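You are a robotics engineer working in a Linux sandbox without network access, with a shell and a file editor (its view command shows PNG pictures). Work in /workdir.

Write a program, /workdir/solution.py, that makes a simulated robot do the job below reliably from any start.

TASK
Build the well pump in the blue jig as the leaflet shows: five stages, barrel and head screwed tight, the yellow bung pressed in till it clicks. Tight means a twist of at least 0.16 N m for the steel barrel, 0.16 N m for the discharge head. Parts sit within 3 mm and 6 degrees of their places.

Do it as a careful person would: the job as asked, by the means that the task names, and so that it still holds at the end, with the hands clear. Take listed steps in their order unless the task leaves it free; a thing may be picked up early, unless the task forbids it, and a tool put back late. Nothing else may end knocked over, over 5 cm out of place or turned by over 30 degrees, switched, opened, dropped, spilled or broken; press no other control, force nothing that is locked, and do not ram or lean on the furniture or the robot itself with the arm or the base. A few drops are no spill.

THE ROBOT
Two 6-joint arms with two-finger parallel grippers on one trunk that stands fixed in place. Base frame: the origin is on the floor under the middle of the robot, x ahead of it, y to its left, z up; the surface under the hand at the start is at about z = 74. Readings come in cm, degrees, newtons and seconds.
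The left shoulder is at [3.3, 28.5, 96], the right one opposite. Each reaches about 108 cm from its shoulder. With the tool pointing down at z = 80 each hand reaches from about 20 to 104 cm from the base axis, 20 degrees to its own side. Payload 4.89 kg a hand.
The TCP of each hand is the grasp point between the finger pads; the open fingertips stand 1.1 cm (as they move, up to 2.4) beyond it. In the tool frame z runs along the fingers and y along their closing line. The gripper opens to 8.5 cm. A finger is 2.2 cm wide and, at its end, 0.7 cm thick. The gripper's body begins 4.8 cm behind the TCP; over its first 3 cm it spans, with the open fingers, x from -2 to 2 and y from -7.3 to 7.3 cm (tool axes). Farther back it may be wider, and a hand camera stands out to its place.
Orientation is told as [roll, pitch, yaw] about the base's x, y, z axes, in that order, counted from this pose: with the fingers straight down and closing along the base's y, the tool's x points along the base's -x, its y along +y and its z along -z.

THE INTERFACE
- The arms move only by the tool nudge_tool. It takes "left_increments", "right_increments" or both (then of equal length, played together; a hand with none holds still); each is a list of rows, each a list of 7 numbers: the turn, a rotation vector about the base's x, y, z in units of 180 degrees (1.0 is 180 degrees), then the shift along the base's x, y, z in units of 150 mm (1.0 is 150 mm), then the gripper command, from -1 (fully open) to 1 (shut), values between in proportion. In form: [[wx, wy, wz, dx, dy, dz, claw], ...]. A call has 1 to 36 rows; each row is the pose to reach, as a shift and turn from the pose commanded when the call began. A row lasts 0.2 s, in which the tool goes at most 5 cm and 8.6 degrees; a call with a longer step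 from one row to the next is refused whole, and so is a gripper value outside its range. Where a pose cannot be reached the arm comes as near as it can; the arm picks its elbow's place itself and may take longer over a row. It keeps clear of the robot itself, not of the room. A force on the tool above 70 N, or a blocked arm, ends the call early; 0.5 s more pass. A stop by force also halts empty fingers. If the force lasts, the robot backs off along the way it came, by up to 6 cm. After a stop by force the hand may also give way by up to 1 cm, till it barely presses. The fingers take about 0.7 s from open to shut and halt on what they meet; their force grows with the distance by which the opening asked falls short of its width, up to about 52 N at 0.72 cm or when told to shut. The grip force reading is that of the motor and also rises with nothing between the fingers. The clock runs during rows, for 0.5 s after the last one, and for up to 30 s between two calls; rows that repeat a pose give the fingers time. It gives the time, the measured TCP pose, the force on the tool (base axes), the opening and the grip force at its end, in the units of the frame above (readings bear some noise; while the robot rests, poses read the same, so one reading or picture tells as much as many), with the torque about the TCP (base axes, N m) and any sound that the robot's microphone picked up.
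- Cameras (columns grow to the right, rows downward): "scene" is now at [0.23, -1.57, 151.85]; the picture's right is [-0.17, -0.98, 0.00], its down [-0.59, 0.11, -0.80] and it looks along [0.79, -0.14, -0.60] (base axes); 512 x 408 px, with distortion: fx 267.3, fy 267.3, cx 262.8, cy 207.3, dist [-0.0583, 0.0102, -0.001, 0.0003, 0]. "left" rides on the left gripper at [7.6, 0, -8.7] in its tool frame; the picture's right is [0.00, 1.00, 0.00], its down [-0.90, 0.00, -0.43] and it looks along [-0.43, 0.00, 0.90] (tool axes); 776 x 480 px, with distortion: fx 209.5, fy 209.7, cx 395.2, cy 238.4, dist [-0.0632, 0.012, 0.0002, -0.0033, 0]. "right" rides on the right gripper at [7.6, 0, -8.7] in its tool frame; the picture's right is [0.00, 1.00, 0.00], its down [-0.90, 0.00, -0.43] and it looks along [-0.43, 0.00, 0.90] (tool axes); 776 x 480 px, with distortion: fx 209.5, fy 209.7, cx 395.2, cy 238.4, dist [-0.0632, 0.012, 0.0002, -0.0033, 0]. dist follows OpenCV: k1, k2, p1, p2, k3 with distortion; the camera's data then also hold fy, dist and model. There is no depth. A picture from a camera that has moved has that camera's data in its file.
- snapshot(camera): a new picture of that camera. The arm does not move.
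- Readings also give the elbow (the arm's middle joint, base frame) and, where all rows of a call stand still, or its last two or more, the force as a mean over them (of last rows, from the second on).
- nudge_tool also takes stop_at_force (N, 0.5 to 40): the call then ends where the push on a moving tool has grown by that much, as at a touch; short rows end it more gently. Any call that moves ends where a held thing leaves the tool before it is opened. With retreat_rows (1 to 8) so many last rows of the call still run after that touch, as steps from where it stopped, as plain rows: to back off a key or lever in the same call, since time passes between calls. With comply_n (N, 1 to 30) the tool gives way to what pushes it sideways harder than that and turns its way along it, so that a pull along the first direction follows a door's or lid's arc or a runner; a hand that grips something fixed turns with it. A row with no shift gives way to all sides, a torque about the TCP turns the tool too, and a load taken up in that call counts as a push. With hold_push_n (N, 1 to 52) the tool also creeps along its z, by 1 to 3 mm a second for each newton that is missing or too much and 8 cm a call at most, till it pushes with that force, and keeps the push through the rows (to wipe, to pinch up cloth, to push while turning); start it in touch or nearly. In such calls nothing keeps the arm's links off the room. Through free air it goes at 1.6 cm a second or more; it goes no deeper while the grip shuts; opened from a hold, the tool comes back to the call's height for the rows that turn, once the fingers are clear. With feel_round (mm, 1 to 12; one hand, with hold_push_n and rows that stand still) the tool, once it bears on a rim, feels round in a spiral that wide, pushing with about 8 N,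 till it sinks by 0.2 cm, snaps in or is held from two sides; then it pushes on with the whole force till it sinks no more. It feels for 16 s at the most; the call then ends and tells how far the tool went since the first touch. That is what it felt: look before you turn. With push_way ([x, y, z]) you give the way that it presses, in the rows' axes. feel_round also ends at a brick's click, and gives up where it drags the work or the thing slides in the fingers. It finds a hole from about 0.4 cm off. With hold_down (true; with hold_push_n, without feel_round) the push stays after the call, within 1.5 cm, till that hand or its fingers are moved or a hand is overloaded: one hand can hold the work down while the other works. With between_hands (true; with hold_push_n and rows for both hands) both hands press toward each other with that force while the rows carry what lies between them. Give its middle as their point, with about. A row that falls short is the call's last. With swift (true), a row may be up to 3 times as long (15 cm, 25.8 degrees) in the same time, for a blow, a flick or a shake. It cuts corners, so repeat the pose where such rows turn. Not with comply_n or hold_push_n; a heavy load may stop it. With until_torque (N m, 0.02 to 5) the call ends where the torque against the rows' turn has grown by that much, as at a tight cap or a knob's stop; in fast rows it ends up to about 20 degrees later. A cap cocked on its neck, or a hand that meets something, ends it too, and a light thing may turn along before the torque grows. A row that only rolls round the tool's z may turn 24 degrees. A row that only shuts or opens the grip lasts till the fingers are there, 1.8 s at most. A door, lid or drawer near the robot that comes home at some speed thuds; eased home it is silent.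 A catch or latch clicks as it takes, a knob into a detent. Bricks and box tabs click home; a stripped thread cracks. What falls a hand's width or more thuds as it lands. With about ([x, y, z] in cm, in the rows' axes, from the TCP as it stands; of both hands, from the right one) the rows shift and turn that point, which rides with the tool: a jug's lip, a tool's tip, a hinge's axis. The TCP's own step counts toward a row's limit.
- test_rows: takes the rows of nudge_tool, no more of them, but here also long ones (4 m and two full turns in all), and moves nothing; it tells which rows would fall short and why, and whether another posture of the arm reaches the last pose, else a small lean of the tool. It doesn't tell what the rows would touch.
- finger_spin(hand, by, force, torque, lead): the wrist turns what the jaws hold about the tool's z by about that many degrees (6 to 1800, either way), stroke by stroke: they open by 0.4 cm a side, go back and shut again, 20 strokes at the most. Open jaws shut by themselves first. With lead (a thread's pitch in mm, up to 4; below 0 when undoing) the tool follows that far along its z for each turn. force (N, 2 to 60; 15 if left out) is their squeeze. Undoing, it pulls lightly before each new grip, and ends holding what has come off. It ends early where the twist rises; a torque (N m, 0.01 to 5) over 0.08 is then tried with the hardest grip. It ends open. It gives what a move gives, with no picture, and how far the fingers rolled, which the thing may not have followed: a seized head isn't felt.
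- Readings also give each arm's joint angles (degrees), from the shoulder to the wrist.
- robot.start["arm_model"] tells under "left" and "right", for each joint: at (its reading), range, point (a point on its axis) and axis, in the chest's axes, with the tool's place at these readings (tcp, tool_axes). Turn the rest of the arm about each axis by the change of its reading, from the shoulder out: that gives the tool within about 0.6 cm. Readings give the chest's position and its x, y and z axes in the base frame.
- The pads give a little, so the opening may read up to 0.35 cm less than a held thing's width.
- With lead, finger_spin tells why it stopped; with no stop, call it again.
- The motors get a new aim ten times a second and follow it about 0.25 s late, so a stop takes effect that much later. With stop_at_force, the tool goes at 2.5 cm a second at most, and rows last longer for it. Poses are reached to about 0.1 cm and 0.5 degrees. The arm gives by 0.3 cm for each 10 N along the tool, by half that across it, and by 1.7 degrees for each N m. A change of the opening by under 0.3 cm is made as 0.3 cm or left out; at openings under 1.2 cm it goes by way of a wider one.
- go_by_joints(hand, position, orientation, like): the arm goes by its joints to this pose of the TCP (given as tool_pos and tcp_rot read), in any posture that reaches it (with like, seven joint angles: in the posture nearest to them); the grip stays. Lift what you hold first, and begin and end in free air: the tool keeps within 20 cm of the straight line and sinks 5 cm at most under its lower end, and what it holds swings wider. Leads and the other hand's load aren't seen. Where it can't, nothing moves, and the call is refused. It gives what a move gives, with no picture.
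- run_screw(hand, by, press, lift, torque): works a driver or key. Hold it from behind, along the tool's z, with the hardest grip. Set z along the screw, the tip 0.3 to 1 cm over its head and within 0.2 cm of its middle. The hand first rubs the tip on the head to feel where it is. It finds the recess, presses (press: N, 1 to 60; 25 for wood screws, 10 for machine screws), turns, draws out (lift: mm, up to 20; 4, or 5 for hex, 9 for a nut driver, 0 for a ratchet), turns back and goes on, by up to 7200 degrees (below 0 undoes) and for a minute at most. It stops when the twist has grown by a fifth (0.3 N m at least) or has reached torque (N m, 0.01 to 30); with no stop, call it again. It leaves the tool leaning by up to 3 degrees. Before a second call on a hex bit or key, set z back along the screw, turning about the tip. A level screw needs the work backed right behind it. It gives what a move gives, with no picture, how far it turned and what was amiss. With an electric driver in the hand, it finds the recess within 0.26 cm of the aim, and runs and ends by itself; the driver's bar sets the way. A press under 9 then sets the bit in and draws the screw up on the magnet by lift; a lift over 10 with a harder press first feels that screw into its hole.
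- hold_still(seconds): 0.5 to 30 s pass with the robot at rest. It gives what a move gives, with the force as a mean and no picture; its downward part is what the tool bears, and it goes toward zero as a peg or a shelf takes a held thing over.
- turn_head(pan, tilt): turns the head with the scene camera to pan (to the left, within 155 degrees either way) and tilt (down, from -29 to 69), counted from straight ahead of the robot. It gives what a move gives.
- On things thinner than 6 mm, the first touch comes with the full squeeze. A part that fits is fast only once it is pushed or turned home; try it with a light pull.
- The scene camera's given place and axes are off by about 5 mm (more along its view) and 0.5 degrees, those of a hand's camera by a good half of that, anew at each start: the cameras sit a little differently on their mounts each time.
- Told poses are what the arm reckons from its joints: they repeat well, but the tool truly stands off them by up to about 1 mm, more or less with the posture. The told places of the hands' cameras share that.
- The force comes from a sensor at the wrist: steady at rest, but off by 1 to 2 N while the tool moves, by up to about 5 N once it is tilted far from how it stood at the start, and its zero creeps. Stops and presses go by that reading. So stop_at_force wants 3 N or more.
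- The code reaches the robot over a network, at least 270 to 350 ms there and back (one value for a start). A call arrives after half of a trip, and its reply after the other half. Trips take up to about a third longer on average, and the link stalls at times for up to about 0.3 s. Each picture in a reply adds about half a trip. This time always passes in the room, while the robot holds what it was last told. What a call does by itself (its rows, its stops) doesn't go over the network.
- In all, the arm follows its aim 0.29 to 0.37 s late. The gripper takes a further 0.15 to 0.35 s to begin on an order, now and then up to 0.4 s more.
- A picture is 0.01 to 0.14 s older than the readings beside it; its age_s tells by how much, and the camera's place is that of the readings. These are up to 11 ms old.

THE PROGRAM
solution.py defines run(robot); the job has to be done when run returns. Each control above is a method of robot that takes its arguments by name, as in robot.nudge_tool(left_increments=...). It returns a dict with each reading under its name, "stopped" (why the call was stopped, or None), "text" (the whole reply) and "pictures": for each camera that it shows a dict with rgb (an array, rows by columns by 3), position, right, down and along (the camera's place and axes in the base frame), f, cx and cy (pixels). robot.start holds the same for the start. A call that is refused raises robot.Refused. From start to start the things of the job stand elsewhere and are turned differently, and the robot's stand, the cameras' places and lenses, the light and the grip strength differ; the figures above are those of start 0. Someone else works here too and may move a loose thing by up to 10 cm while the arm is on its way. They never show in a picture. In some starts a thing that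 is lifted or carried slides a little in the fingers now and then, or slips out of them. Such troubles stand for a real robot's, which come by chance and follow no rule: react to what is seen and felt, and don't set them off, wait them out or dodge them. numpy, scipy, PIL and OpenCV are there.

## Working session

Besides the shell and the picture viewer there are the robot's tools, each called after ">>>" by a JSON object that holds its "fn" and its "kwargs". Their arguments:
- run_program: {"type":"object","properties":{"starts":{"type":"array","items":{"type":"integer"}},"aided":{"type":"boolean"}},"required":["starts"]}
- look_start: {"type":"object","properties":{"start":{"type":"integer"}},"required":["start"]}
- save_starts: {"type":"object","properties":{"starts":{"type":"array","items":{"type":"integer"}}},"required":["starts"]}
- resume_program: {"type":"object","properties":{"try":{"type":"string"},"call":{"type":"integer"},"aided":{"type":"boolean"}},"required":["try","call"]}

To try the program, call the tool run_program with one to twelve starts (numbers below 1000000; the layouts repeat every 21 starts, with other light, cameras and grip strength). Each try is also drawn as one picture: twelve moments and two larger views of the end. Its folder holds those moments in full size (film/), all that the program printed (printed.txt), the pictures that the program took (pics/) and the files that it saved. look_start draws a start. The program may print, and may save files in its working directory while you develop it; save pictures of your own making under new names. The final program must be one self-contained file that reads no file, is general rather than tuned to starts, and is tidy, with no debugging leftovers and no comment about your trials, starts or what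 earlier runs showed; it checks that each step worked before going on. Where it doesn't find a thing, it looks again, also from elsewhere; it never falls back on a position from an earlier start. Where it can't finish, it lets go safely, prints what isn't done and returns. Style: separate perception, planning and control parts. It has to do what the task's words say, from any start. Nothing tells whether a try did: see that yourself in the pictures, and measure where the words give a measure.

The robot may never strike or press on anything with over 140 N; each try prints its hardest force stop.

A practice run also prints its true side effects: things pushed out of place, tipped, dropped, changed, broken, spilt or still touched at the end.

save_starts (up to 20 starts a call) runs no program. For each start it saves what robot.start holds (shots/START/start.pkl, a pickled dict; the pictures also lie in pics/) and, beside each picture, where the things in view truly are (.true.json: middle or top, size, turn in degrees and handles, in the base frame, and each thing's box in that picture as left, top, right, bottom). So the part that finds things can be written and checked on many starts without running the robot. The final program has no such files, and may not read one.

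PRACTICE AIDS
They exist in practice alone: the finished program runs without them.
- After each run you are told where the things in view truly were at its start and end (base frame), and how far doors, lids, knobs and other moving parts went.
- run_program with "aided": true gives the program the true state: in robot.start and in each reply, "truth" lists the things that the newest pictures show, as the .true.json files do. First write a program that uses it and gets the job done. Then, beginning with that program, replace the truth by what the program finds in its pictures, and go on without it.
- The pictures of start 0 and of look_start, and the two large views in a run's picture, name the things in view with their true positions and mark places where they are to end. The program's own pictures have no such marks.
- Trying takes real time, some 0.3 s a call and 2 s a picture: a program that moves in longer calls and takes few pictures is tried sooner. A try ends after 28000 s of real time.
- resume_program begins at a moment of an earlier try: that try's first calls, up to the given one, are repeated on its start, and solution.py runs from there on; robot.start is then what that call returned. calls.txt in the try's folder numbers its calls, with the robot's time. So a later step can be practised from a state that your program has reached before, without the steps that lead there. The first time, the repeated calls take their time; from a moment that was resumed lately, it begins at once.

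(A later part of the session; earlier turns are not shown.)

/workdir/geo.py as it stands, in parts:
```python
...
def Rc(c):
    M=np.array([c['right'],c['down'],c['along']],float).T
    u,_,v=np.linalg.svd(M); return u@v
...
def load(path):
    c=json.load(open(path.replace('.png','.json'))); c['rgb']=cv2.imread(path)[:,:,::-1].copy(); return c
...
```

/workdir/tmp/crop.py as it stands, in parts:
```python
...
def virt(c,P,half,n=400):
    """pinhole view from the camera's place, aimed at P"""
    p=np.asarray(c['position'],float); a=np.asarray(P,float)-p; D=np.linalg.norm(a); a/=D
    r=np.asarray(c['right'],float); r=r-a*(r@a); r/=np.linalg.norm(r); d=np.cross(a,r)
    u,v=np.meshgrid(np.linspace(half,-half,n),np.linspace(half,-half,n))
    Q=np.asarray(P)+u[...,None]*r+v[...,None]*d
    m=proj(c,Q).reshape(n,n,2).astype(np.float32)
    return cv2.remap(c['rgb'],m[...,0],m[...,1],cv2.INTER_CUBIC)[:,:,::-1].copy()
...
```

>>> {"fn": "run_program", "kwargs": {"starts": [2,3,4,5,6,8,9,21,28], "aided": true}}

```text
start 2: the program ran to its end; ended at 106 s after 71 calls; force stops 0; side effects: none; picture: runs/008_start2/film.png
truly, at the start (base frame, cm): suction housing middle [88.6, 15.7, 76.6], turned -175.0 degrees; strainer band middle [75.3, 3.6, 75.0], turned -91.0 degrees; pump shaft middle [94.5, 25.0, 81.4], turned -90.0 degrees; stage impeller middle [77.0, 12.4, 74.8], turned -60.0 degrees; stage diffuser middle [86.7, -26.0, 75.0], turned -155.0 degrees; stage impeller middle [72.5, -3.9, 74.8], turned -180.0 degrees; stage diffuser middle [72.4, -39.7, 75.0], turned -24.0 degrees; stage impeller middle [94.8, 40.2, 74.8], turned 85.0 degrees; stage diffuser middle [77.7, -21.3, 75.0], turned -92.0 degrees; stage impeller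 middle [72.5, 31.5, 74.8], turned 88.0 degrees; stage diffuser middle [89.8, -34.7, 75.0], turned 97.0 degrees; stage impeller middle [83.9, 48.1, 74.8], turned -74.0 degrees; stage diffuser middle [99.6, -25.6, 75.0], turned -85.0 degrees; bronze bush middle [97.9, 45.7, 74.7], turned -150.0 degrees; valve seat middle [83.9, 30.6, 75.0], turned -94.0 degrees; valve poppet middle [67.9, 21.4, 74.9], turned 80.0 degrees
truly, at the end (base frame, cm): suction housing middle [88.6, 15.7, 76.6], turned -175.0 degrees; strainer band middle [75.3, 3.6, 75.0], turned -91.0 degrees; pump shaft middle [94.5, 25.0, 81.4], turned -90.0 degrees; stage impeller middle [77.0, 12.4, 74.8], turned -60.0 degrees; stage diffuser middle [86.7, -26.0, 75.0], turned -155.0 degrees; stage impeller middle [72.5, -3.9, 74.8], turned -180.0 degrees; stage diffuser middle [72.4, -39.7, 75.0], turned -24.0 degrees; stage impeller middle [94.8, 40.2, 74.8], turned 85.0 degrees; stage diffuser middle [77.7, -21.3, 75.0], turned -92.0 degrees; stage impeller middle [72.5, 31.5, 74.8], turned 88.0 degrees; stage diffuser middle [89.8, -34.7, 75.0], turned 97.0 degrees; stage impeller middle [83.9, 48.1, 74.8], turned -74.0 degrees; stage diffuser middle [99.6, -25.6, 75.0], turned -85.0 degrees; bronze bush middle [97.9, 45.7, 74.7], turned -150.0 degrees; valve seat middle [83.9, 30.6, 75.0], turned -94.0 degrees; valve poppet middle [67.9, 21.4, 74.9], turned 80.0 degrees
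real 1798690093.7973251 1798690191.8129358

start 3: the program ran to its end; ended at 104 s after 71 calls; force stops 0; side effects: none; picture: runs/008_start3/film.png
truly, at the start (base frame, cm): suction housing middle [78.8, 18.3, 76.6], turned 82.0 degrees; strainer band middle [97.6, -11.5, 75.0], turned 82.0 degrees; pump shaft middle [94.5, 25.0, 81.4], turned -90.0 degrees; stage impeller middle [65.2, -10.2, 74.8], turned -12.0 degrees; stage diffuser middle [84.0, -27.4, 75.0], turned 18.0 degrees; stage impeller middle [68.6, 37.1, 74.8], turned -124.0 degrees; stage diffuser middle [66.6, -37.3, 75.0], turned -45.0 degrees; stage impeller middle [75.8, 28.5, 74.8], turned 4.0 degrees; stage diffuser middle [67.3, 3.5, 75.0], turned 173.0 degrees; stage impeller middle [89.8, 19.8, 74.8], turned -88.0 degrees; stage diffuser middle [87.6, -37.0, 75.0], turned -122.0 degrees; stage impeller middle [78.1, 9.1, 74.8], turned 77.0 degrees; stage diffuser middle [68.0, -24.3, 75.0], turned 0.0 degrees; bronze bush middle [73.7, 2.8, 74.7], turned -105.0 degrees; valve seat middle [96.3, 12.4, 75.0], turned -10.0 degrees; valve poppet middle [88.6, 12.6, 74.9], turned 53.0 degrees
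truly, at the end (base frame, cm): suction housing middle [78.8, 18.3, 76.6], turned 82.0 degrees; strainer band middle [97.6, -11.5, 75.0], turned 82.0 degrees; pump shaft middle [94.5, 25.0, 81.4], turned -90.0 degrees; stage impeller middle [65.2, -10.2, 74.8], turned -12.0 degrees; stage diffuser middle [84.0, -27.4, 75.0], turned 18.0 degrees; stage impeller middle [68.6, 37.1, 74.8], turned -124.0 degrees; stage diffuser middle [66.6, -37.3, 75.0], turned -45.0 degrees; stage impeller middle [75.8, 28.5, 74.8], turned 4.0 degrees; stage diffuser middle [67.3, 3.5, 75.0], turned 173.0 degrees; stage impeller middle [89.8, 19.8, 74.8], turned -88.0 degrees; stage diffuser middle [87.6, -37.0, 75.0], turned -122.0 degrees; stage impeller middle [78.1, 9.1, 74.8], turned 77.0 degrees; stage diffuser middle [68.0, -24.3, 75.0], turned 0.0 degrees; bronze bush middle [73.7, 2.8, 74.7], turned -105.0 degrees; valve seat middle [96.3, 12.4, 75.0], turned -10.0 degrees; valve poppet middle [88.6, 12.6, 74.9], turned 53.0 degrees
real 1798690157.4326494 1798690244.7827168

start 4: the program ran to its end; ended at 110 s after 71 calls; force stops 0; side effects: none; picture: runs/008_start4/film.png
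truly, at the start (base frame, cm): suction housing middle [95.9, 4.3, 76.6], turned 89.0 degrees; strainer band middle [66.9, 8.9, 75.0], turned 39.0 degrees; pump shaft middle [94.5, 30.0, 81.4], turned -90.0 degrees; stage impeller middle [81.7, -12.3, 74.8], turned -103.0 degrees; stage diffuser middle [98.2, -39.8, 75.0], turned -161.0 degrees; stage impeller middle [85.1, 48.0, 74.8], turned 12.0 degrees; stage diffuser middle [72.5, -16.8, 75.0], turned -94.0 degrees; stage impeller middle [67.9, 28.5, 74.8], turned 23.0 degrees; stage diffuser middle [65.9, -41.5, 75.0], turned -41.0 degrees; stage impeller middle [81.0, 33.8, 74.8], turned -136.0 degrees; stage diffuser middle [66.8, -7.9, 75.0], turned -115.0 degrees; stage impeller middle [73.7, 44.8, 74.8], turned 144.0 degrees; stage diffuser middle [85.9, -24.7, 75.0], turned -37.0 degrees; bronze bush middle [77.5, 18.9, 74.7], turned -30.0 degrees; valve seat middle [85.0, 21.9, 75.0], turned -31.0 degrees; valve poppet middle [95.0, 15.9, 74.9], turned -32.0 degrees
truly, at the end (base frame, cm): suction housing middle [95.9, 4.3, 76.6], turned 89.0 degrees; strainer band middle [66.9, 8.9, 75.0], turned 39.0 degrees; pump shaft middle [94.5, 30.0, 81.4], turned -90.0 degrees; stage impeller middle [81.7, -12.3, 74.8], turned -103.0 degrees; stage diffuser middle [98.2, -39.8, 75.0], turned -161.0 degrees; stage impeller middle [85.1, 48.0, 74.8], turned 12.0 degrees; stage diffuser middle [72.5, -16.8, 75.0], turned -94.0 degrees; stage impeller middle [67.9, 28.5, 74.8], turned 23.0 degrees; stage diffuser middle [65.9, -41.5, 75.0], turned -41.0 degrees; stage impeller middle [81.0, 33.8, 74.8], turned -136.0 degrees; stage diffuser middle [66.8, -7.9, 75.0], turned -115.0 degrees; stage impeller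 middle [73.7, 44.8, 74.8], turned 144.0 degrees; stage diffuser middle [85.9, -24.7, 75.0], turned -37.0 degrees; bronze bush middle [77.5, 18.9, 74.7], turned -30.0 degrees; valve seat middle [85.0, 21.9, 75.0], turned -31.0 degrees; valve poppet middle [95.0, 15.9, 74.9], turned -32.0 degrees
real 1798690093.580059 1798690196.6406653

start 5: the program ran to its end; ended at 106 s after 71 calls; force stops 0; side effects: none; picture: runs/008_start5/film.png
truly, at the start (base frame, cm): suction housing middle [96.2, 37.0, 76.6], turned 7.0 degrees; strainer band middle [68.1, -9.2, 75.0], turned 67.0 degrees; pump shaft middle [94.5, 25.0, 81.4], turned -90.0 degrees; stage impeller middle [74.6, -0.3, 74.8], turned -101.0 degrees; stage diffuser middle [96.0, -2.9, 75.0], turned -116.0 degrees; stage impeller middle [104.4, 29.9, 74.8], turned 98.0 degrees; stage diffuser middle [105.2, -25.3, 75.0], turned 137.0 degrees; stage impeller middle [76.2, 10.1, 74.8], turned -27.0 degrees; stage diffuser middle [83.4, -13.2, 75.0], turned -28.0 degrees; stage impeller middle [85.3, 33.5, 74.8], turned 95.0 degrees; stage diffuser middle [66.1, 2.4, 75.0], turned -77.0 degrees; stage impeller middle [66.6, 30.0, 74.8], turned 21.0 degrees; stage diffuser middle [92.4, -31.3, 75.0], turned 77.0 degrees; bronze bush middle [69.6, 37.4, 74.7], turned -92.0 degrees; valve seat middle [87.6, 17.7, 75.0], turned 105.0 degrees; valve poppet middle [65.4, 44.6, 74.9], turned -160.0 degrees
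truly, at the end (base frame, cm): suction housing middle [96.2, 37.0, 76.6], turned 7.0 degrees; strainer band middle [68.1, -9.2, 75.0], turned 67.0 degrees; pump shaft middle [94.5, 25.0, 81.4], turned -90.0 degrees; stage impeller middle [74.6, -0.3, 74.8], turned -101.0 degrees; stage diffuser middle [96.0, -2.9, 75.0], turned -116.0 degrees; stage impeller middle [104.4, 29.9, 74.8], turned 98.0 degrees; stage diffuser middle [105.2, -25.3, 75.0], turned 137.0 degrees; stage impeller middle [76.2, 10.1, 74.8], turned -27.0 degrees; stage diffuser middle [83.4, -13.2, 75.0], turned -28.0 degrees; stage impeller middle [85.3, 33.5, 74.8], turned 95.0 degrees; stage diffuser middle [66.1, 2.4, 75.0], turned -77.0 degrees; stage impeller middle [66.6, 30.0, 74.8], turned 21.0 degrees; stage diffuser middle [92.4, -31.3, 75.0], turned 77.0 degrees; bronze bush middle [69.6, 37.4, 74.7], turned -92.0 degrees; valve seat middle [87.6, 17.7, 75.0], turned 105.0 degrees; valve poppet middle [65.4, 44.6, 74.9], turned -160.0 degrees
real 1798690123.410446 1798690218.2637255

start 6: the program ran to its end; ended at 112 s after 71 calls; force stops 0; side effects: none; picture: runs/008_start6/film.png
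truly, at the start (base frame, cm): suction housing middle [90.1, 1.5, 76.6], turned 17.0 degrees; strainer band middle [78.1, -26.9, 75.0], turned 140.0 degrees; pump shaft middle [94.5, 15.0, 81.4], turned -90.0 degrees; stage impeller middle [75.4, 25.5, 74.8], turned 161.0 degrees; stage diffuser middle [67.3, -22.5, 75.0], turned 113.0 degrees; stage impeller middle [85.1, 24.3, 74.8], turned 147.0 degrees; stage diffuser middle [89.9, -29.8, 75.0], turned -41.0 degrees; stage impeller middle [97.7, 33.5, 74.8], turned 164.0 degrees; stage diffuser middle [100.7, -30.4, 75.0], turned -94.0 degrees; stage impeller middle [84.2, 36.3, 74.8], turned 37.0 degrees; stage diffuser middle [71.3, -40.3, 75.0], turned 115.0 degrees; stage impeller middle [70.8, 9.8, 74.8], turned -79.0 degrees; stage diffuser middle [94.9, -47.9, 75.0], turned 120.0 degrees; bronze bush middle [79.9, 1.6, 74.7], turned 48.0 degrees; valve seat middle [95.5, -19.5, 75.0], turned 102.0 degrees; valve poppet middle [78.4, 7.3, 74.9], turned 174.0 degrees
truly, at the end (base frame, cm): suction housing middle [90.1, 1.5, 76.6], turned 17.0 degrees; strainer band middle [78.1, -26.9, 75.0], turned 140.0 degrees; pump shaft middle [94.5, 15.0, 81.4], turned -90.0 degrees; stage impeller middle [75.4, 25.5, 74.8], turned 161.0 degrees; stage diffuser middle [67.3, -22.5, 75.0], turned 113.0 degrees; stage impeller middle [85.1, 24.3, 74.8], turned 147.0 degrees; stage diffuser middle [89.9, -29.8, 75.0], turned -41.0 degrees; stage impeller middle [97.7, 33.5, 74.8], turned 164.0 degrees; stage diffuser middle [100.7, -30.4, 75.0], turned -94.0 degrees; stage impeller middle [84.2, 36.3, 74.8], turned 37.0 degrees; stage diffuser middle [71.3, -40.3, 75.0], turned 115.0 degrees; stage impeller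 middle [70.8, 9.8, 74.8], turned -79.0 degrees; stage diffuser middle [94.9, -47.9, 75.0], turned 120.0 degrees; bronze bush middle [79.9, 1.6, 74.7], turned 48.0 degrees; valve seat middle [95.5, -19.5, 75.0], turned 102.0 degrees; valve poppet middle [78.4, 7.3, 74.9], turned 174.0 degrees
real 1798690130.2689075 1798690226.4543586

start 8: the program ran to its end; ended at 107 s after 71 calls; force stops 0; side effects: none; picture: runs/008_start8/film.png
truly, at the start (base frame, cm): suction housing middle [76.1, 17.6, 76.6], turned 8.0 degrees; strainer band middle [101.6, -36.3, 75.0], turned -179.0 degrees; pump shaft middle [94.5, 30.0, 81.4], turned -90.0 degrees; stage impeller middle [66.4, 16.2, 74.8], turned 42.0 degrees; stage diffuser middle [68.3, -10.5, 75.0], turned -171.0 degrees; stage impeller middle [76.2, 25.4, 74.8], turned 85.0 degrees; stage diffuser middle [94.2, -9.7, 75.0], turned -115.0 degrees; stage impeller middle [65.8, 44.8, 74.8], turned 123.0 degrees; stage diffuser middle [78.9, -30.0, 75.0], turned -99.0 degrees; stage impeller middle [64.8, 24.7, 74.8], turned 73.0 degrees; stage diffuser middle [67.4, -31.1, 75.0], turned 127.0 degrees; stage impeller middle [91.7, 52.1, 74.8], turned 38.0 degrees; stage diffuser middle [92.1, -31.4, 75.0], turned 26.0 degrees; bronze bush middle [89.8, 35.8, 74.7], turned -48.0 degrees; valve seat middle [99.2, 16.1, 75.0], turned 136.0 degrees; valve poppet middle [78.7, 43.9, 74.9], turned 86.0 degrees
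truly, at the end (base frame, cm): suction housing middle [76.1, 17.6, 76.6], turned 8.0 degrees; strainer band middle [101.6, -36.3, 75.0], turned -179.0 degrees; pump shaft middle [94.5, 30.0, 81.4], turned -90.0 degrees; stage impeller middle [66.4, 16.2, 74.8], turned 42.0 degrees; stage diffuser middle [68.3, -10.5, 75.0], turned -171.0 degrees; stage impeller middle [76.2, 25.4, 74.8], turned 85.0 degrees; stage diffuser middle [94.2, -9.7, 75.0], turned -115.0 degrees; stage impeller middle [65.8, 44.8, 74.8], turned 123.0 degrees; stage diffuser middle [78.9, -30.0, 75.0], turned -99.0 degrees; stage impeller middle [64.8, 24.7, 74.8], turned 73.0 degrees; stage diffuser middle [67.4, -31.1, 75.0], turned 127.0 degrees; stage impeller middle [91.7, 52.1, 74.8], turned 38.0 degrees; stage diffuser middle [92.1, -31.4, 75.0], turned 26.0 degrees; bronze bush middle [89.8, 35.8, 74.7], turned -48.0 degrees; valve seat middle [99.2, 16.1, 75.0], turned 136.0 degrees; valve poppet middle [78.7, 43.9, 74.9], turned 86.0 degrees
real 1798690130.4992425 1798690224.8211737

start 9: the program ran to its end; ended at 105 s after 71 calls; force stops 0; side effects: none; picture: runs/008_start9/film.png
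truly, at the start (base frame, cm): suction housing middle [96.1, 13.2, 76.6], turned 19.0 degrees; strainer band middle [70.7, 9.7, 75.0], turned 85.0 degrees; pump shaft middle [94.5, 25.0, 81.4], turned -90.0 degrees; stage impeller middle [99.0, -0.1, 74.8], turned -115.0 degrees; stage diffuser middle [68.8, -24.8, 75.0], turned 6.0 degrees; stage impeller middle [78.3, 47.4, 74.8], turned -63.0 degrees; stage diffuser middle [77.1, -24.2, 75.0], turned -102.0 degrees; stage impeller middle [83.5, 12.7, 74.8], turned -63.0 degrees; stage diffuser middle [74.7, -8.9, 75.0], turned -43.0 degrees; stage impeller middle [70.2, 17.1, 74.8], turned -106.0 degrees; stage diffuser middle [88.1, -53.0, 75.0], turned 149.0 degrees; stage impeller middle [86.4, 39.4, 74.8], turned -65.0 degrees; stage diffuser middle [83.9, -36.2, 75.0], turned 152.0 degrees; bronze bush middle [74.9, 28.0, 74.7], turned -134.0 degrees; valve seat middle [97.5, -16.7, 75.0], turned -63.0 degrees; valve poppet middle [84.4, 30.9, 74.9], turned -5.0 degrees
truly, at the end (base frame, cm): suction housing middle [96.1, 13.2, 76.6], turned 19.0 degrees; strainer band middle [70.7, 9.7, 75.0], turned 85.0 degrees; pump shaft middle [94.5, 25.0, 81.4], turned -90.0 degrees; stage impeller middle [99.0, -0.1, 74.8], turned -115.0 degrees; stage diffuser middle [68.8, -24.8, 75.0], turned 6.0 degrees; stage impeller middle [78.3, 47.4, 74.8], turned -63.0 degrees; stage diffuser middle [77.1, -24.2, 75.0], turned -102.0 degrees; stage impeller middle [83.5, 12.7, 74.8], turned -63.0 degrees; stage diffuser middle [74.7, -8.9, 75.0], turned -43.0 degrees; stage impeller middle [70.2, 17.1, 74.8], turned -106.0 degrees; stage diffuser middle [88.1, -53.0, 75.0], turned 149.0 degrees; stage impeller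 middle [86.4, 39.4, 74.8], turned -65.0 degrees; stage diffuser middle [83.9, -36.2, 75.0], turned 152.0 degrees; bronze bush middle [74.9, 28.0, 74.7], turned -134.0 degrees; valve seat middle [97.5, -16.7, 75.0], turned -63.0 degrees; valve poppet middle [84.4, 30.9, 74.9], turned -5.0 degrees
real 1798690094.1517656 1798690192.1719723

start 21: the program ran to its end; ended at 105 s after 71 calls; force stops 0; side effects: none; picture: runs/008_start21/film.png
truly, at the start (base frame, cm): suction housing middle [81.4, 21.5, 76.6], turned -124.0 degrees; strainer band middle [81.3, -25.9, 75.0], turned 156.0 degrees; pump shaft middle [94.5, 20.0, 81.4], turned -90.0 degrees; stage impeller middle [103.3, 24.1, 74.8], turned 178.0 degrees; stage diffuser middle [71.8, -13.0, 75.0], turned 26.0 degrees; stage impeller middle [87.4, 44.8, 74.8], turned -8.0 degrees; stage diffuser middle [66.6, -34.1, 75.0], turned -56.0 degrees; stage impeller middle [82.4, 33.4, 74.8], turned -172.0 degrees; stage diffuser middle [68.3, -46.2, 75.0], turned -163.0 degrees; stage impeller middle [91.2, -15.6, 74.8], turned 88.0 degrees; stage diffuser middle [68.8, -22.2, 75.0], turned -116.0 degrees; stage impeller middle [104.3, 34.8, 74.8], turned -39.0 degrees; stage diffuser middle [79.0, -36.2, 75.0], turned -157.0 degrees; bronze bush middle [74.6, 11.4, 74.7], turned 11.0 degrees; valve seat middle [74.5, 2.5, 75.0], turned -2.0 degrees; valve poppet middle [72.8, 32.6, 74.9], turned -143.0 degrees
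truly, at the end (base frame, cm): suction housing middle [81.4, 21.5, 76.6], turned -124.0 degrees; strainer band middle [81.3, -25.9, 75.0], turned 156.0 degrees; pump shaft middle [94.5, 20.0, 81.4], turned -90.0 degrees; stage impeller middle [103.3, 24.1, 74.8], turned 178.0 degrees; stage diffuser middle [71.8, -13.0, 75.0], turned 26.0 degrees; stage impeller middle [87.4, 44.8, 74.8], turned -8.0 degrees; stage diffuser middle [66.6, -34.1, 75.0], turned -56.0 degrees; stage impeller middle [82.4, 33.4, 74.8], turned -172.0 degrees; stage diffuser middle [68.3, -46.2, 75.0], turned -163.0 degrees; stage impeller middle [91.2, -15.6, 74.8], turned 88.0 degrees; stage diffuser middle [68.8, -22.2, 75.0], turned -116.0 degrees; stage impeller middle [104.3, 34.8, 74.8], turned -39.0 degrees; stage diffuser middle [79.0, -36.2, 75.0], turned -157.0 degrees; bronze bush middle [74.6, 11.4, 74.7], turned 11.0 degrees; valve seat middle [74.5, 2.5, 75.0], turned -2.0 degrees; valve poppet middle [72.8, 32.6, 74.9], turned -143.0 degrees
real 1798690130.4110832 1798690224.4834428

start 28: the program ran to its end; ended at 109 s after 71 calls; force stops 0; side effects: none; picture: runs/008_start28/film.png
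truly, at the start (base frame, cm): suction housing middle [85.1, -12.2, 76.6], turned -7.0 degrees; strainer band middle [76.5, -17.6, 75.0], turned -80.0 degrees; pump shaft middle [94.5, 25.0, 81.4], turned -90.0 degrees; stage impeller middle [80.7, 18.5, 74.8], turned 4.0 degrees; stage diffuser middle [97.0, -4.7, 75.0], turned 111.0 degrees; stage impeller middle [88.7, 36.4, 74.8], turned 4.0 degrees; stage diffuser middle [98.6, -22.7, 75.0], turned 66.0 degrees; stage impeller middle [111.2, 26.7, 74.8], turned 64.0 degrees; stage diffuser middle [73.4, -0.3, 75.0], turned -140.0 degrees; stage impeller middle [72.5, 33.8, 74.8], turned 113.0 degrees; stage diffuser middle [73.4, -36.6, 75.0], turned -98.0 degrees; stage impeller middle [81.1, 29.6, 74.8], turned -157.0 degrees; stage diffuser middle [77.8, -27.8, 75.0], turned -176.0 degrees; bronze bush middle [66.2, 41.1, 74.7], turned -179.0 degrees; valve seat middle [66.8, 10.5, 75.0], turned -141.0 degrees; valve poppet middle [93.8, 42.7, 74.9], turned -100.0 degrees
truly, at the end (base frame, cm): suction housing middle [85.1, -12.2, 76.6], turned -7.0 degrees; strainer band middle [76.5, -17.6, 75.0], turned -80.0 degrees; pump shaft middle [94.5, 25.0, 81.4], turned -90.0 degrees; stage impeller middle [80.7, 18.5, 74.8], turned 4.0 degrees; stage diffuser middle [97.0, -4.7, 75.0], turned 111.0 degrees; stage impeller middle [88.7, 36.4, 74.8], turned 4.0 degrees; stage diffuser middle [98.6, -22.7, 75.0], turned 66.0 degrees; stage impeller middle [111.2, 26.7, 74.8], turned 64.0 degrees; stage diffuser middle [73.4, -0.3, 75.0], turned -140.0 degrees; stage impeller middle [72.5, 33.8, 74.8], turned 113.0 degrees; stage diffuser middle [73.4, -36.6, 75.0], turned -98.0 degrees; stage impeller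 middle [81.1, 29.6, 74.8], turned -157.0 degrees; stage diffuser middle [77.8, -27.8, 75.0], turned -176.0 degrees; valve seat middle [66.8, 10.5, 75.0], turned -141.0 degrees; valve poppet middle [93.8, 42.7, 74.9], turned -100.0 degrees; valve spring middle [71.1, 47.6, 74.8], turned -116.0 degrees
real 1798690094.0776842 1798690195.3973596
```

```bash
cd /workdir; grep real runs/008*/printed.txt; du -sh runs; df -h . | tail -1; python3 - <<'E'
import pickle,numpy as np,cv2
from geo import *
D=pickle.load(open('runs/007_start0/looks.pkl','rb'))
for c in D['views']:
    p,R=c['tool']; pa,Ra=c['aim']
    print(c['hand'],c['tag'],(p-pa).round(2),Rot.from_matrix(R@Ra.T).as_rotvec(degrees=True).round(2),(R.T@(c['position']-p)).round(2),Rot.from_matrix(R.T@Rc(c)).as_euler('zyx',degrees=True).round(2))
ims=[cv2.resize(c['rgb'][:,:,::-1],None,fx=.66,fy=.66,interpolation=cv2.INTER_AREA) for c in D['views'][:12]]
cv2.imwrite('tmp/a.png',np.vstack([np.hstack(ims[3*k:3*k+3]) for k in range(4)]))
E
```

```text
runs/008_start2/printed.txt:real 1798690093.7973251 1798690191.8129358
runs/008_start21/printed.txt:real 1798690130.4110832 1798690224.4834428
runs/008_start28/printed.txt:real 1798690094.0776842 1798690195.3973596
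runs/008_start3/printed.txt:real 1798690157.4326494 1798690244.7827168
runs/008_start4/printed.txt:real 1798690093.580059 1798690196.6406653
runs/008_start5/printed.txt:real 1798690123.410446 1798690218.2637255
runs/008_start6/printed.txt:real 1798690130.2689075 1798690226.4543586
runs/008_start8/printed.txt:real 1798690130.4992425 1798690224.8211737
runs/008_start9/printed.txt:real 1798690094.1517656 1798690192.1719723
603M	runs
/dev/vda        252G  2.0G   80G   3% /
left survey [ 0.01 -0.    0.  ] [ 0.   0.1 -0.1] [ 7.63  0.05 -8.74] [ 90.02 -25.46  -0.13]
left survey [-0.02  0.04  0.05] [0.  0.  0.1] [ 7.59  0.04 -8.74] [ 9.007e+01 -2.542e+01 -6.000e-02]
left survey [ 0.01  0.02 -0.01] [0.1  0.   0.23] [ 7.59  0.06 -8.74] [ 90.05 -25.42  -0.11]
left survey [ 0.01  0.01 -0.01] [-0.  -0.2 -0.2] [ 7.6   0.05 -8.76] [ 89.95 -25.39  -0.11]
left calib [-0.02  0.02  0.  ] [0.19 0.2  0.15] [ 7.6   0.03 -8.74] [ 9.006e+01 -2.542e+01 -8.000e-02]
left calib [ 0.02 -0.04 -0.01] [ 0.27  0.07 -0.15] [ 7.59  0.03 -8.77] [ 8.999e+01 -2.560e+01 -7.000e-02]
left calib [-0.01  0.03  0.01] [-0.11  0.16 -0.  ] [ 7.66 -0.01 -8.78] [ 8.998e+01 -2.564e+01 -2.000e-02]
left calib [ 0.01  0.01 -0.01] [-0.11  0.16 -0.  ] [ 7.62 -0.03 -8.77] [ 8.999e+01 -2.567e+01 -3.000e-02]
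left calib [0.   0.01 0.04] [ 0.01 -0.13 -0.15] [ 7.66 -0.07 -8.75] [ 89.99 -25.6    0.1 ]
left calib [-0.05  0.05  0.02] [ 0.01 -0.13 -0.05] [ 7.68 -0.04 -8.74] [ 9.008e+01 -2.561e+01  9.000e-02]
left calib [0.02 0.03 0.05] [ 0.12 -0.17 -0.09] [ 7.68 -0.05 -8.74] [ 8.998e+01 -2.561e+01  6.000e-02]
right survey [-0.   -0.01 -0.  ] [0.  0.1 0. ] [ 7.68 -0.06 -8.63] [ 90.01 -25.44  -0.1 ]
right survey [-0.05  0.    0.01] [-0.  -0.1 -0.1] [ 7.69 -0.07 -8.65] [ 9.003e+01 -2.544e+01 -8.000e-02]
right survey [-0.    0.01 -0.01] [-0.1  -0.1  -0.23] [ 7.69 -0.09 -8.67] [ 89.99 -25.4   -0.12]
right survey [-0.01  0.02  0.02] [-0.2 -0.1  0.1] [ 7.66 -0.07 -8.63] [ 89.93 -25.37  -0.21]
right calib [-0.01  0.    0.03] [0.  0.1 0. ] [ 7.69 -0.09 -8.65] [ 89.99 -25.46  -0.09]
right calib [ 0.03 -0.04  0.03] [-0.18  0.12  0.05] [ 7.58 -0.09 -8.64] [ 9.001e+01 -2.533e+01 -3.000e-02]
right calib [-0.01 -0.01  0.01] [0.01 0.17 0.2 ] [ 7.53 -0.02 -8.69] [ 90.04 -25.33   0.1 ]
right calib [ 0.   -0.02 -0.01] [0.01 0.17 0.2 ] [ 7.59 -0.04 -8.7 ] [ 9.003e+01 -2.534e+01  9.000e-02]
right calib [-0.02 -0.03  0.03] [-0. -0.  0.] [ 7.58  0.02 -8.68] [ 90.04 -25.42   0.12]
right calib [ 0.02 -0.01 -0.01] [ 0.  0. -0.] [ 7.55  0.02 -8.69] [ 90.04 -25.44   0.11]
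right calib [ 0.03 -0.04  0.  ] [-0.   0.  -0.2] [ 7.55 -0.01 -8.71] [ 90.08 -25.4    0.15]
```

View /workdir/tmp/a.png

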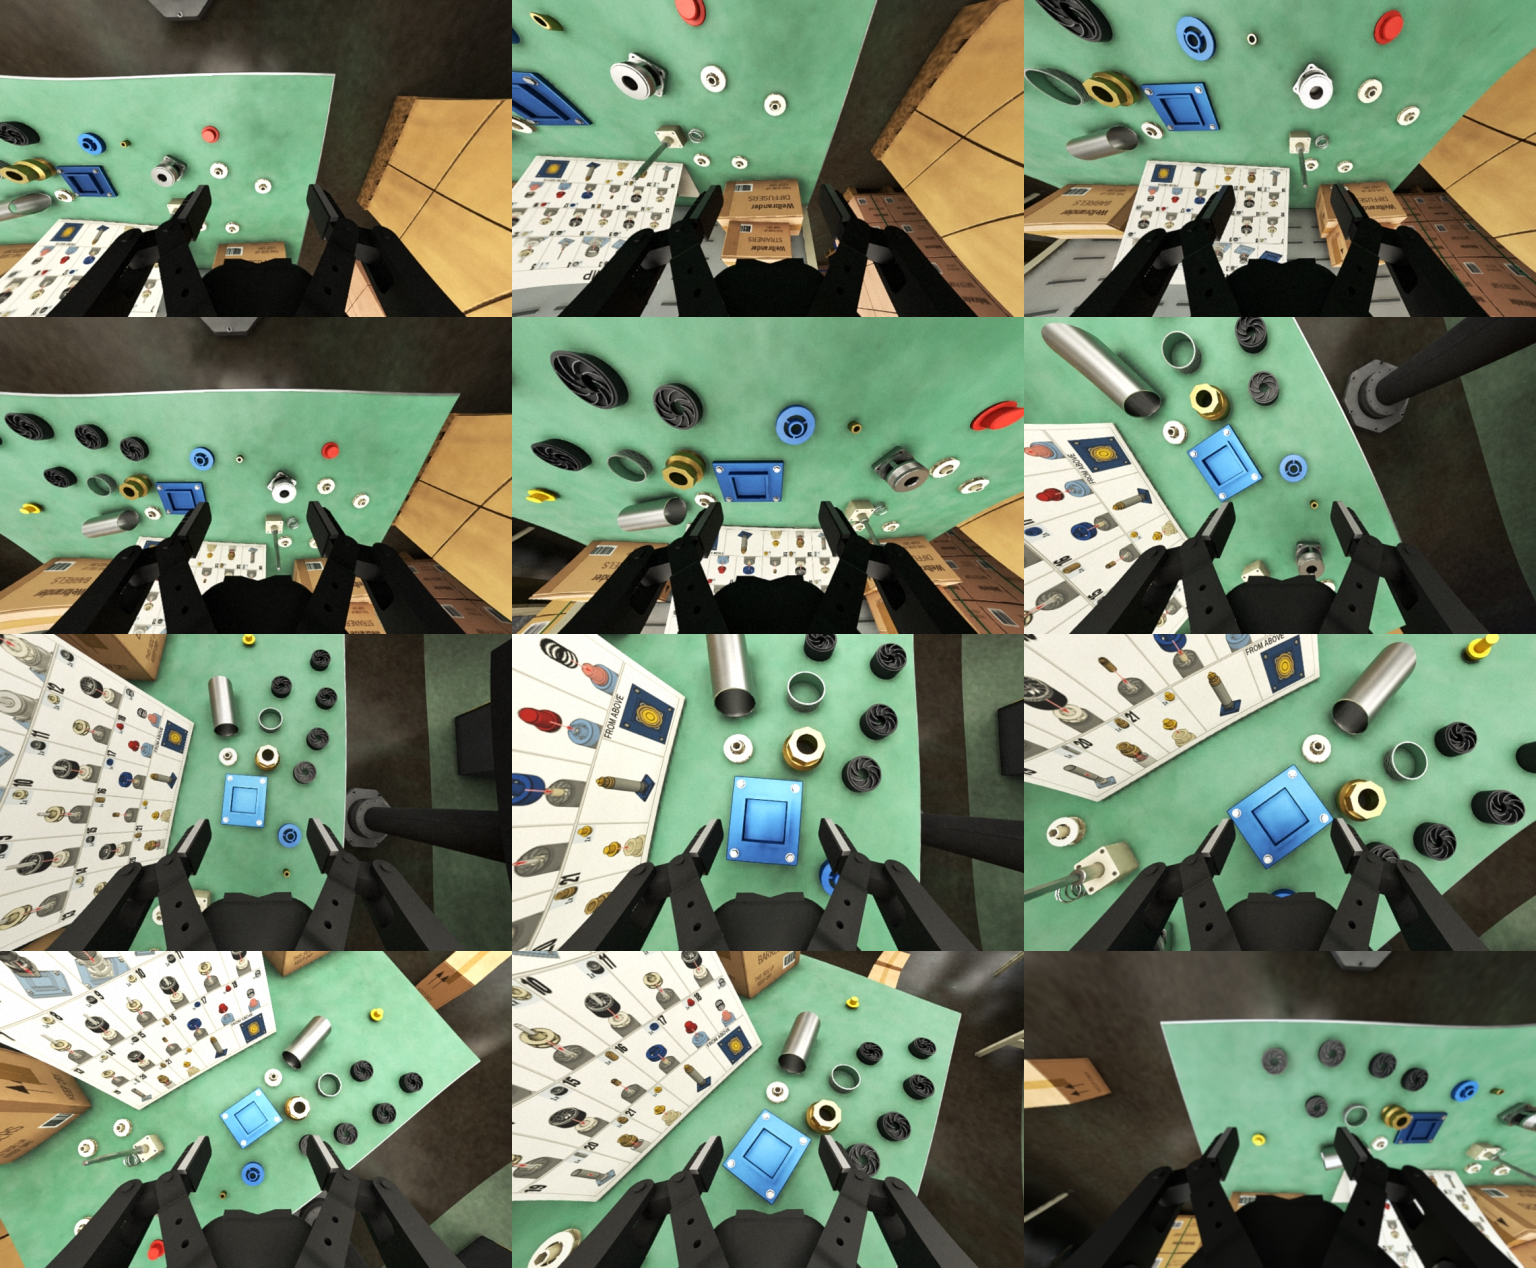

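```bash
cd /workdir; mkdir -p data; for d in runs/007_* runs/008_*; do cp $d/looks.pkl data/s${d##*start}.pkl; done; python3 - <<'E'
import sys; sys.path.insert(0,'/workdir/tmp')
from crop import *
D=pickle.load(open('data/s0.pkl','rb')); D2=pickle.load(open('data/s28.pkl','rb'))
V=D['views'];W=D2['views']
ims=[virt(V[i],(85,-5,75),8.5,530) for i in (4,7,10)]+[virt(W[i],(85,0,75),8.5,530) for i in (4,7,19)]
cv2.imwrite('tmp/a.png',np.vstack([np.hstack(ims[:3]),np.hstack(ims[3:])]))
E
```

```text
(no output)
```

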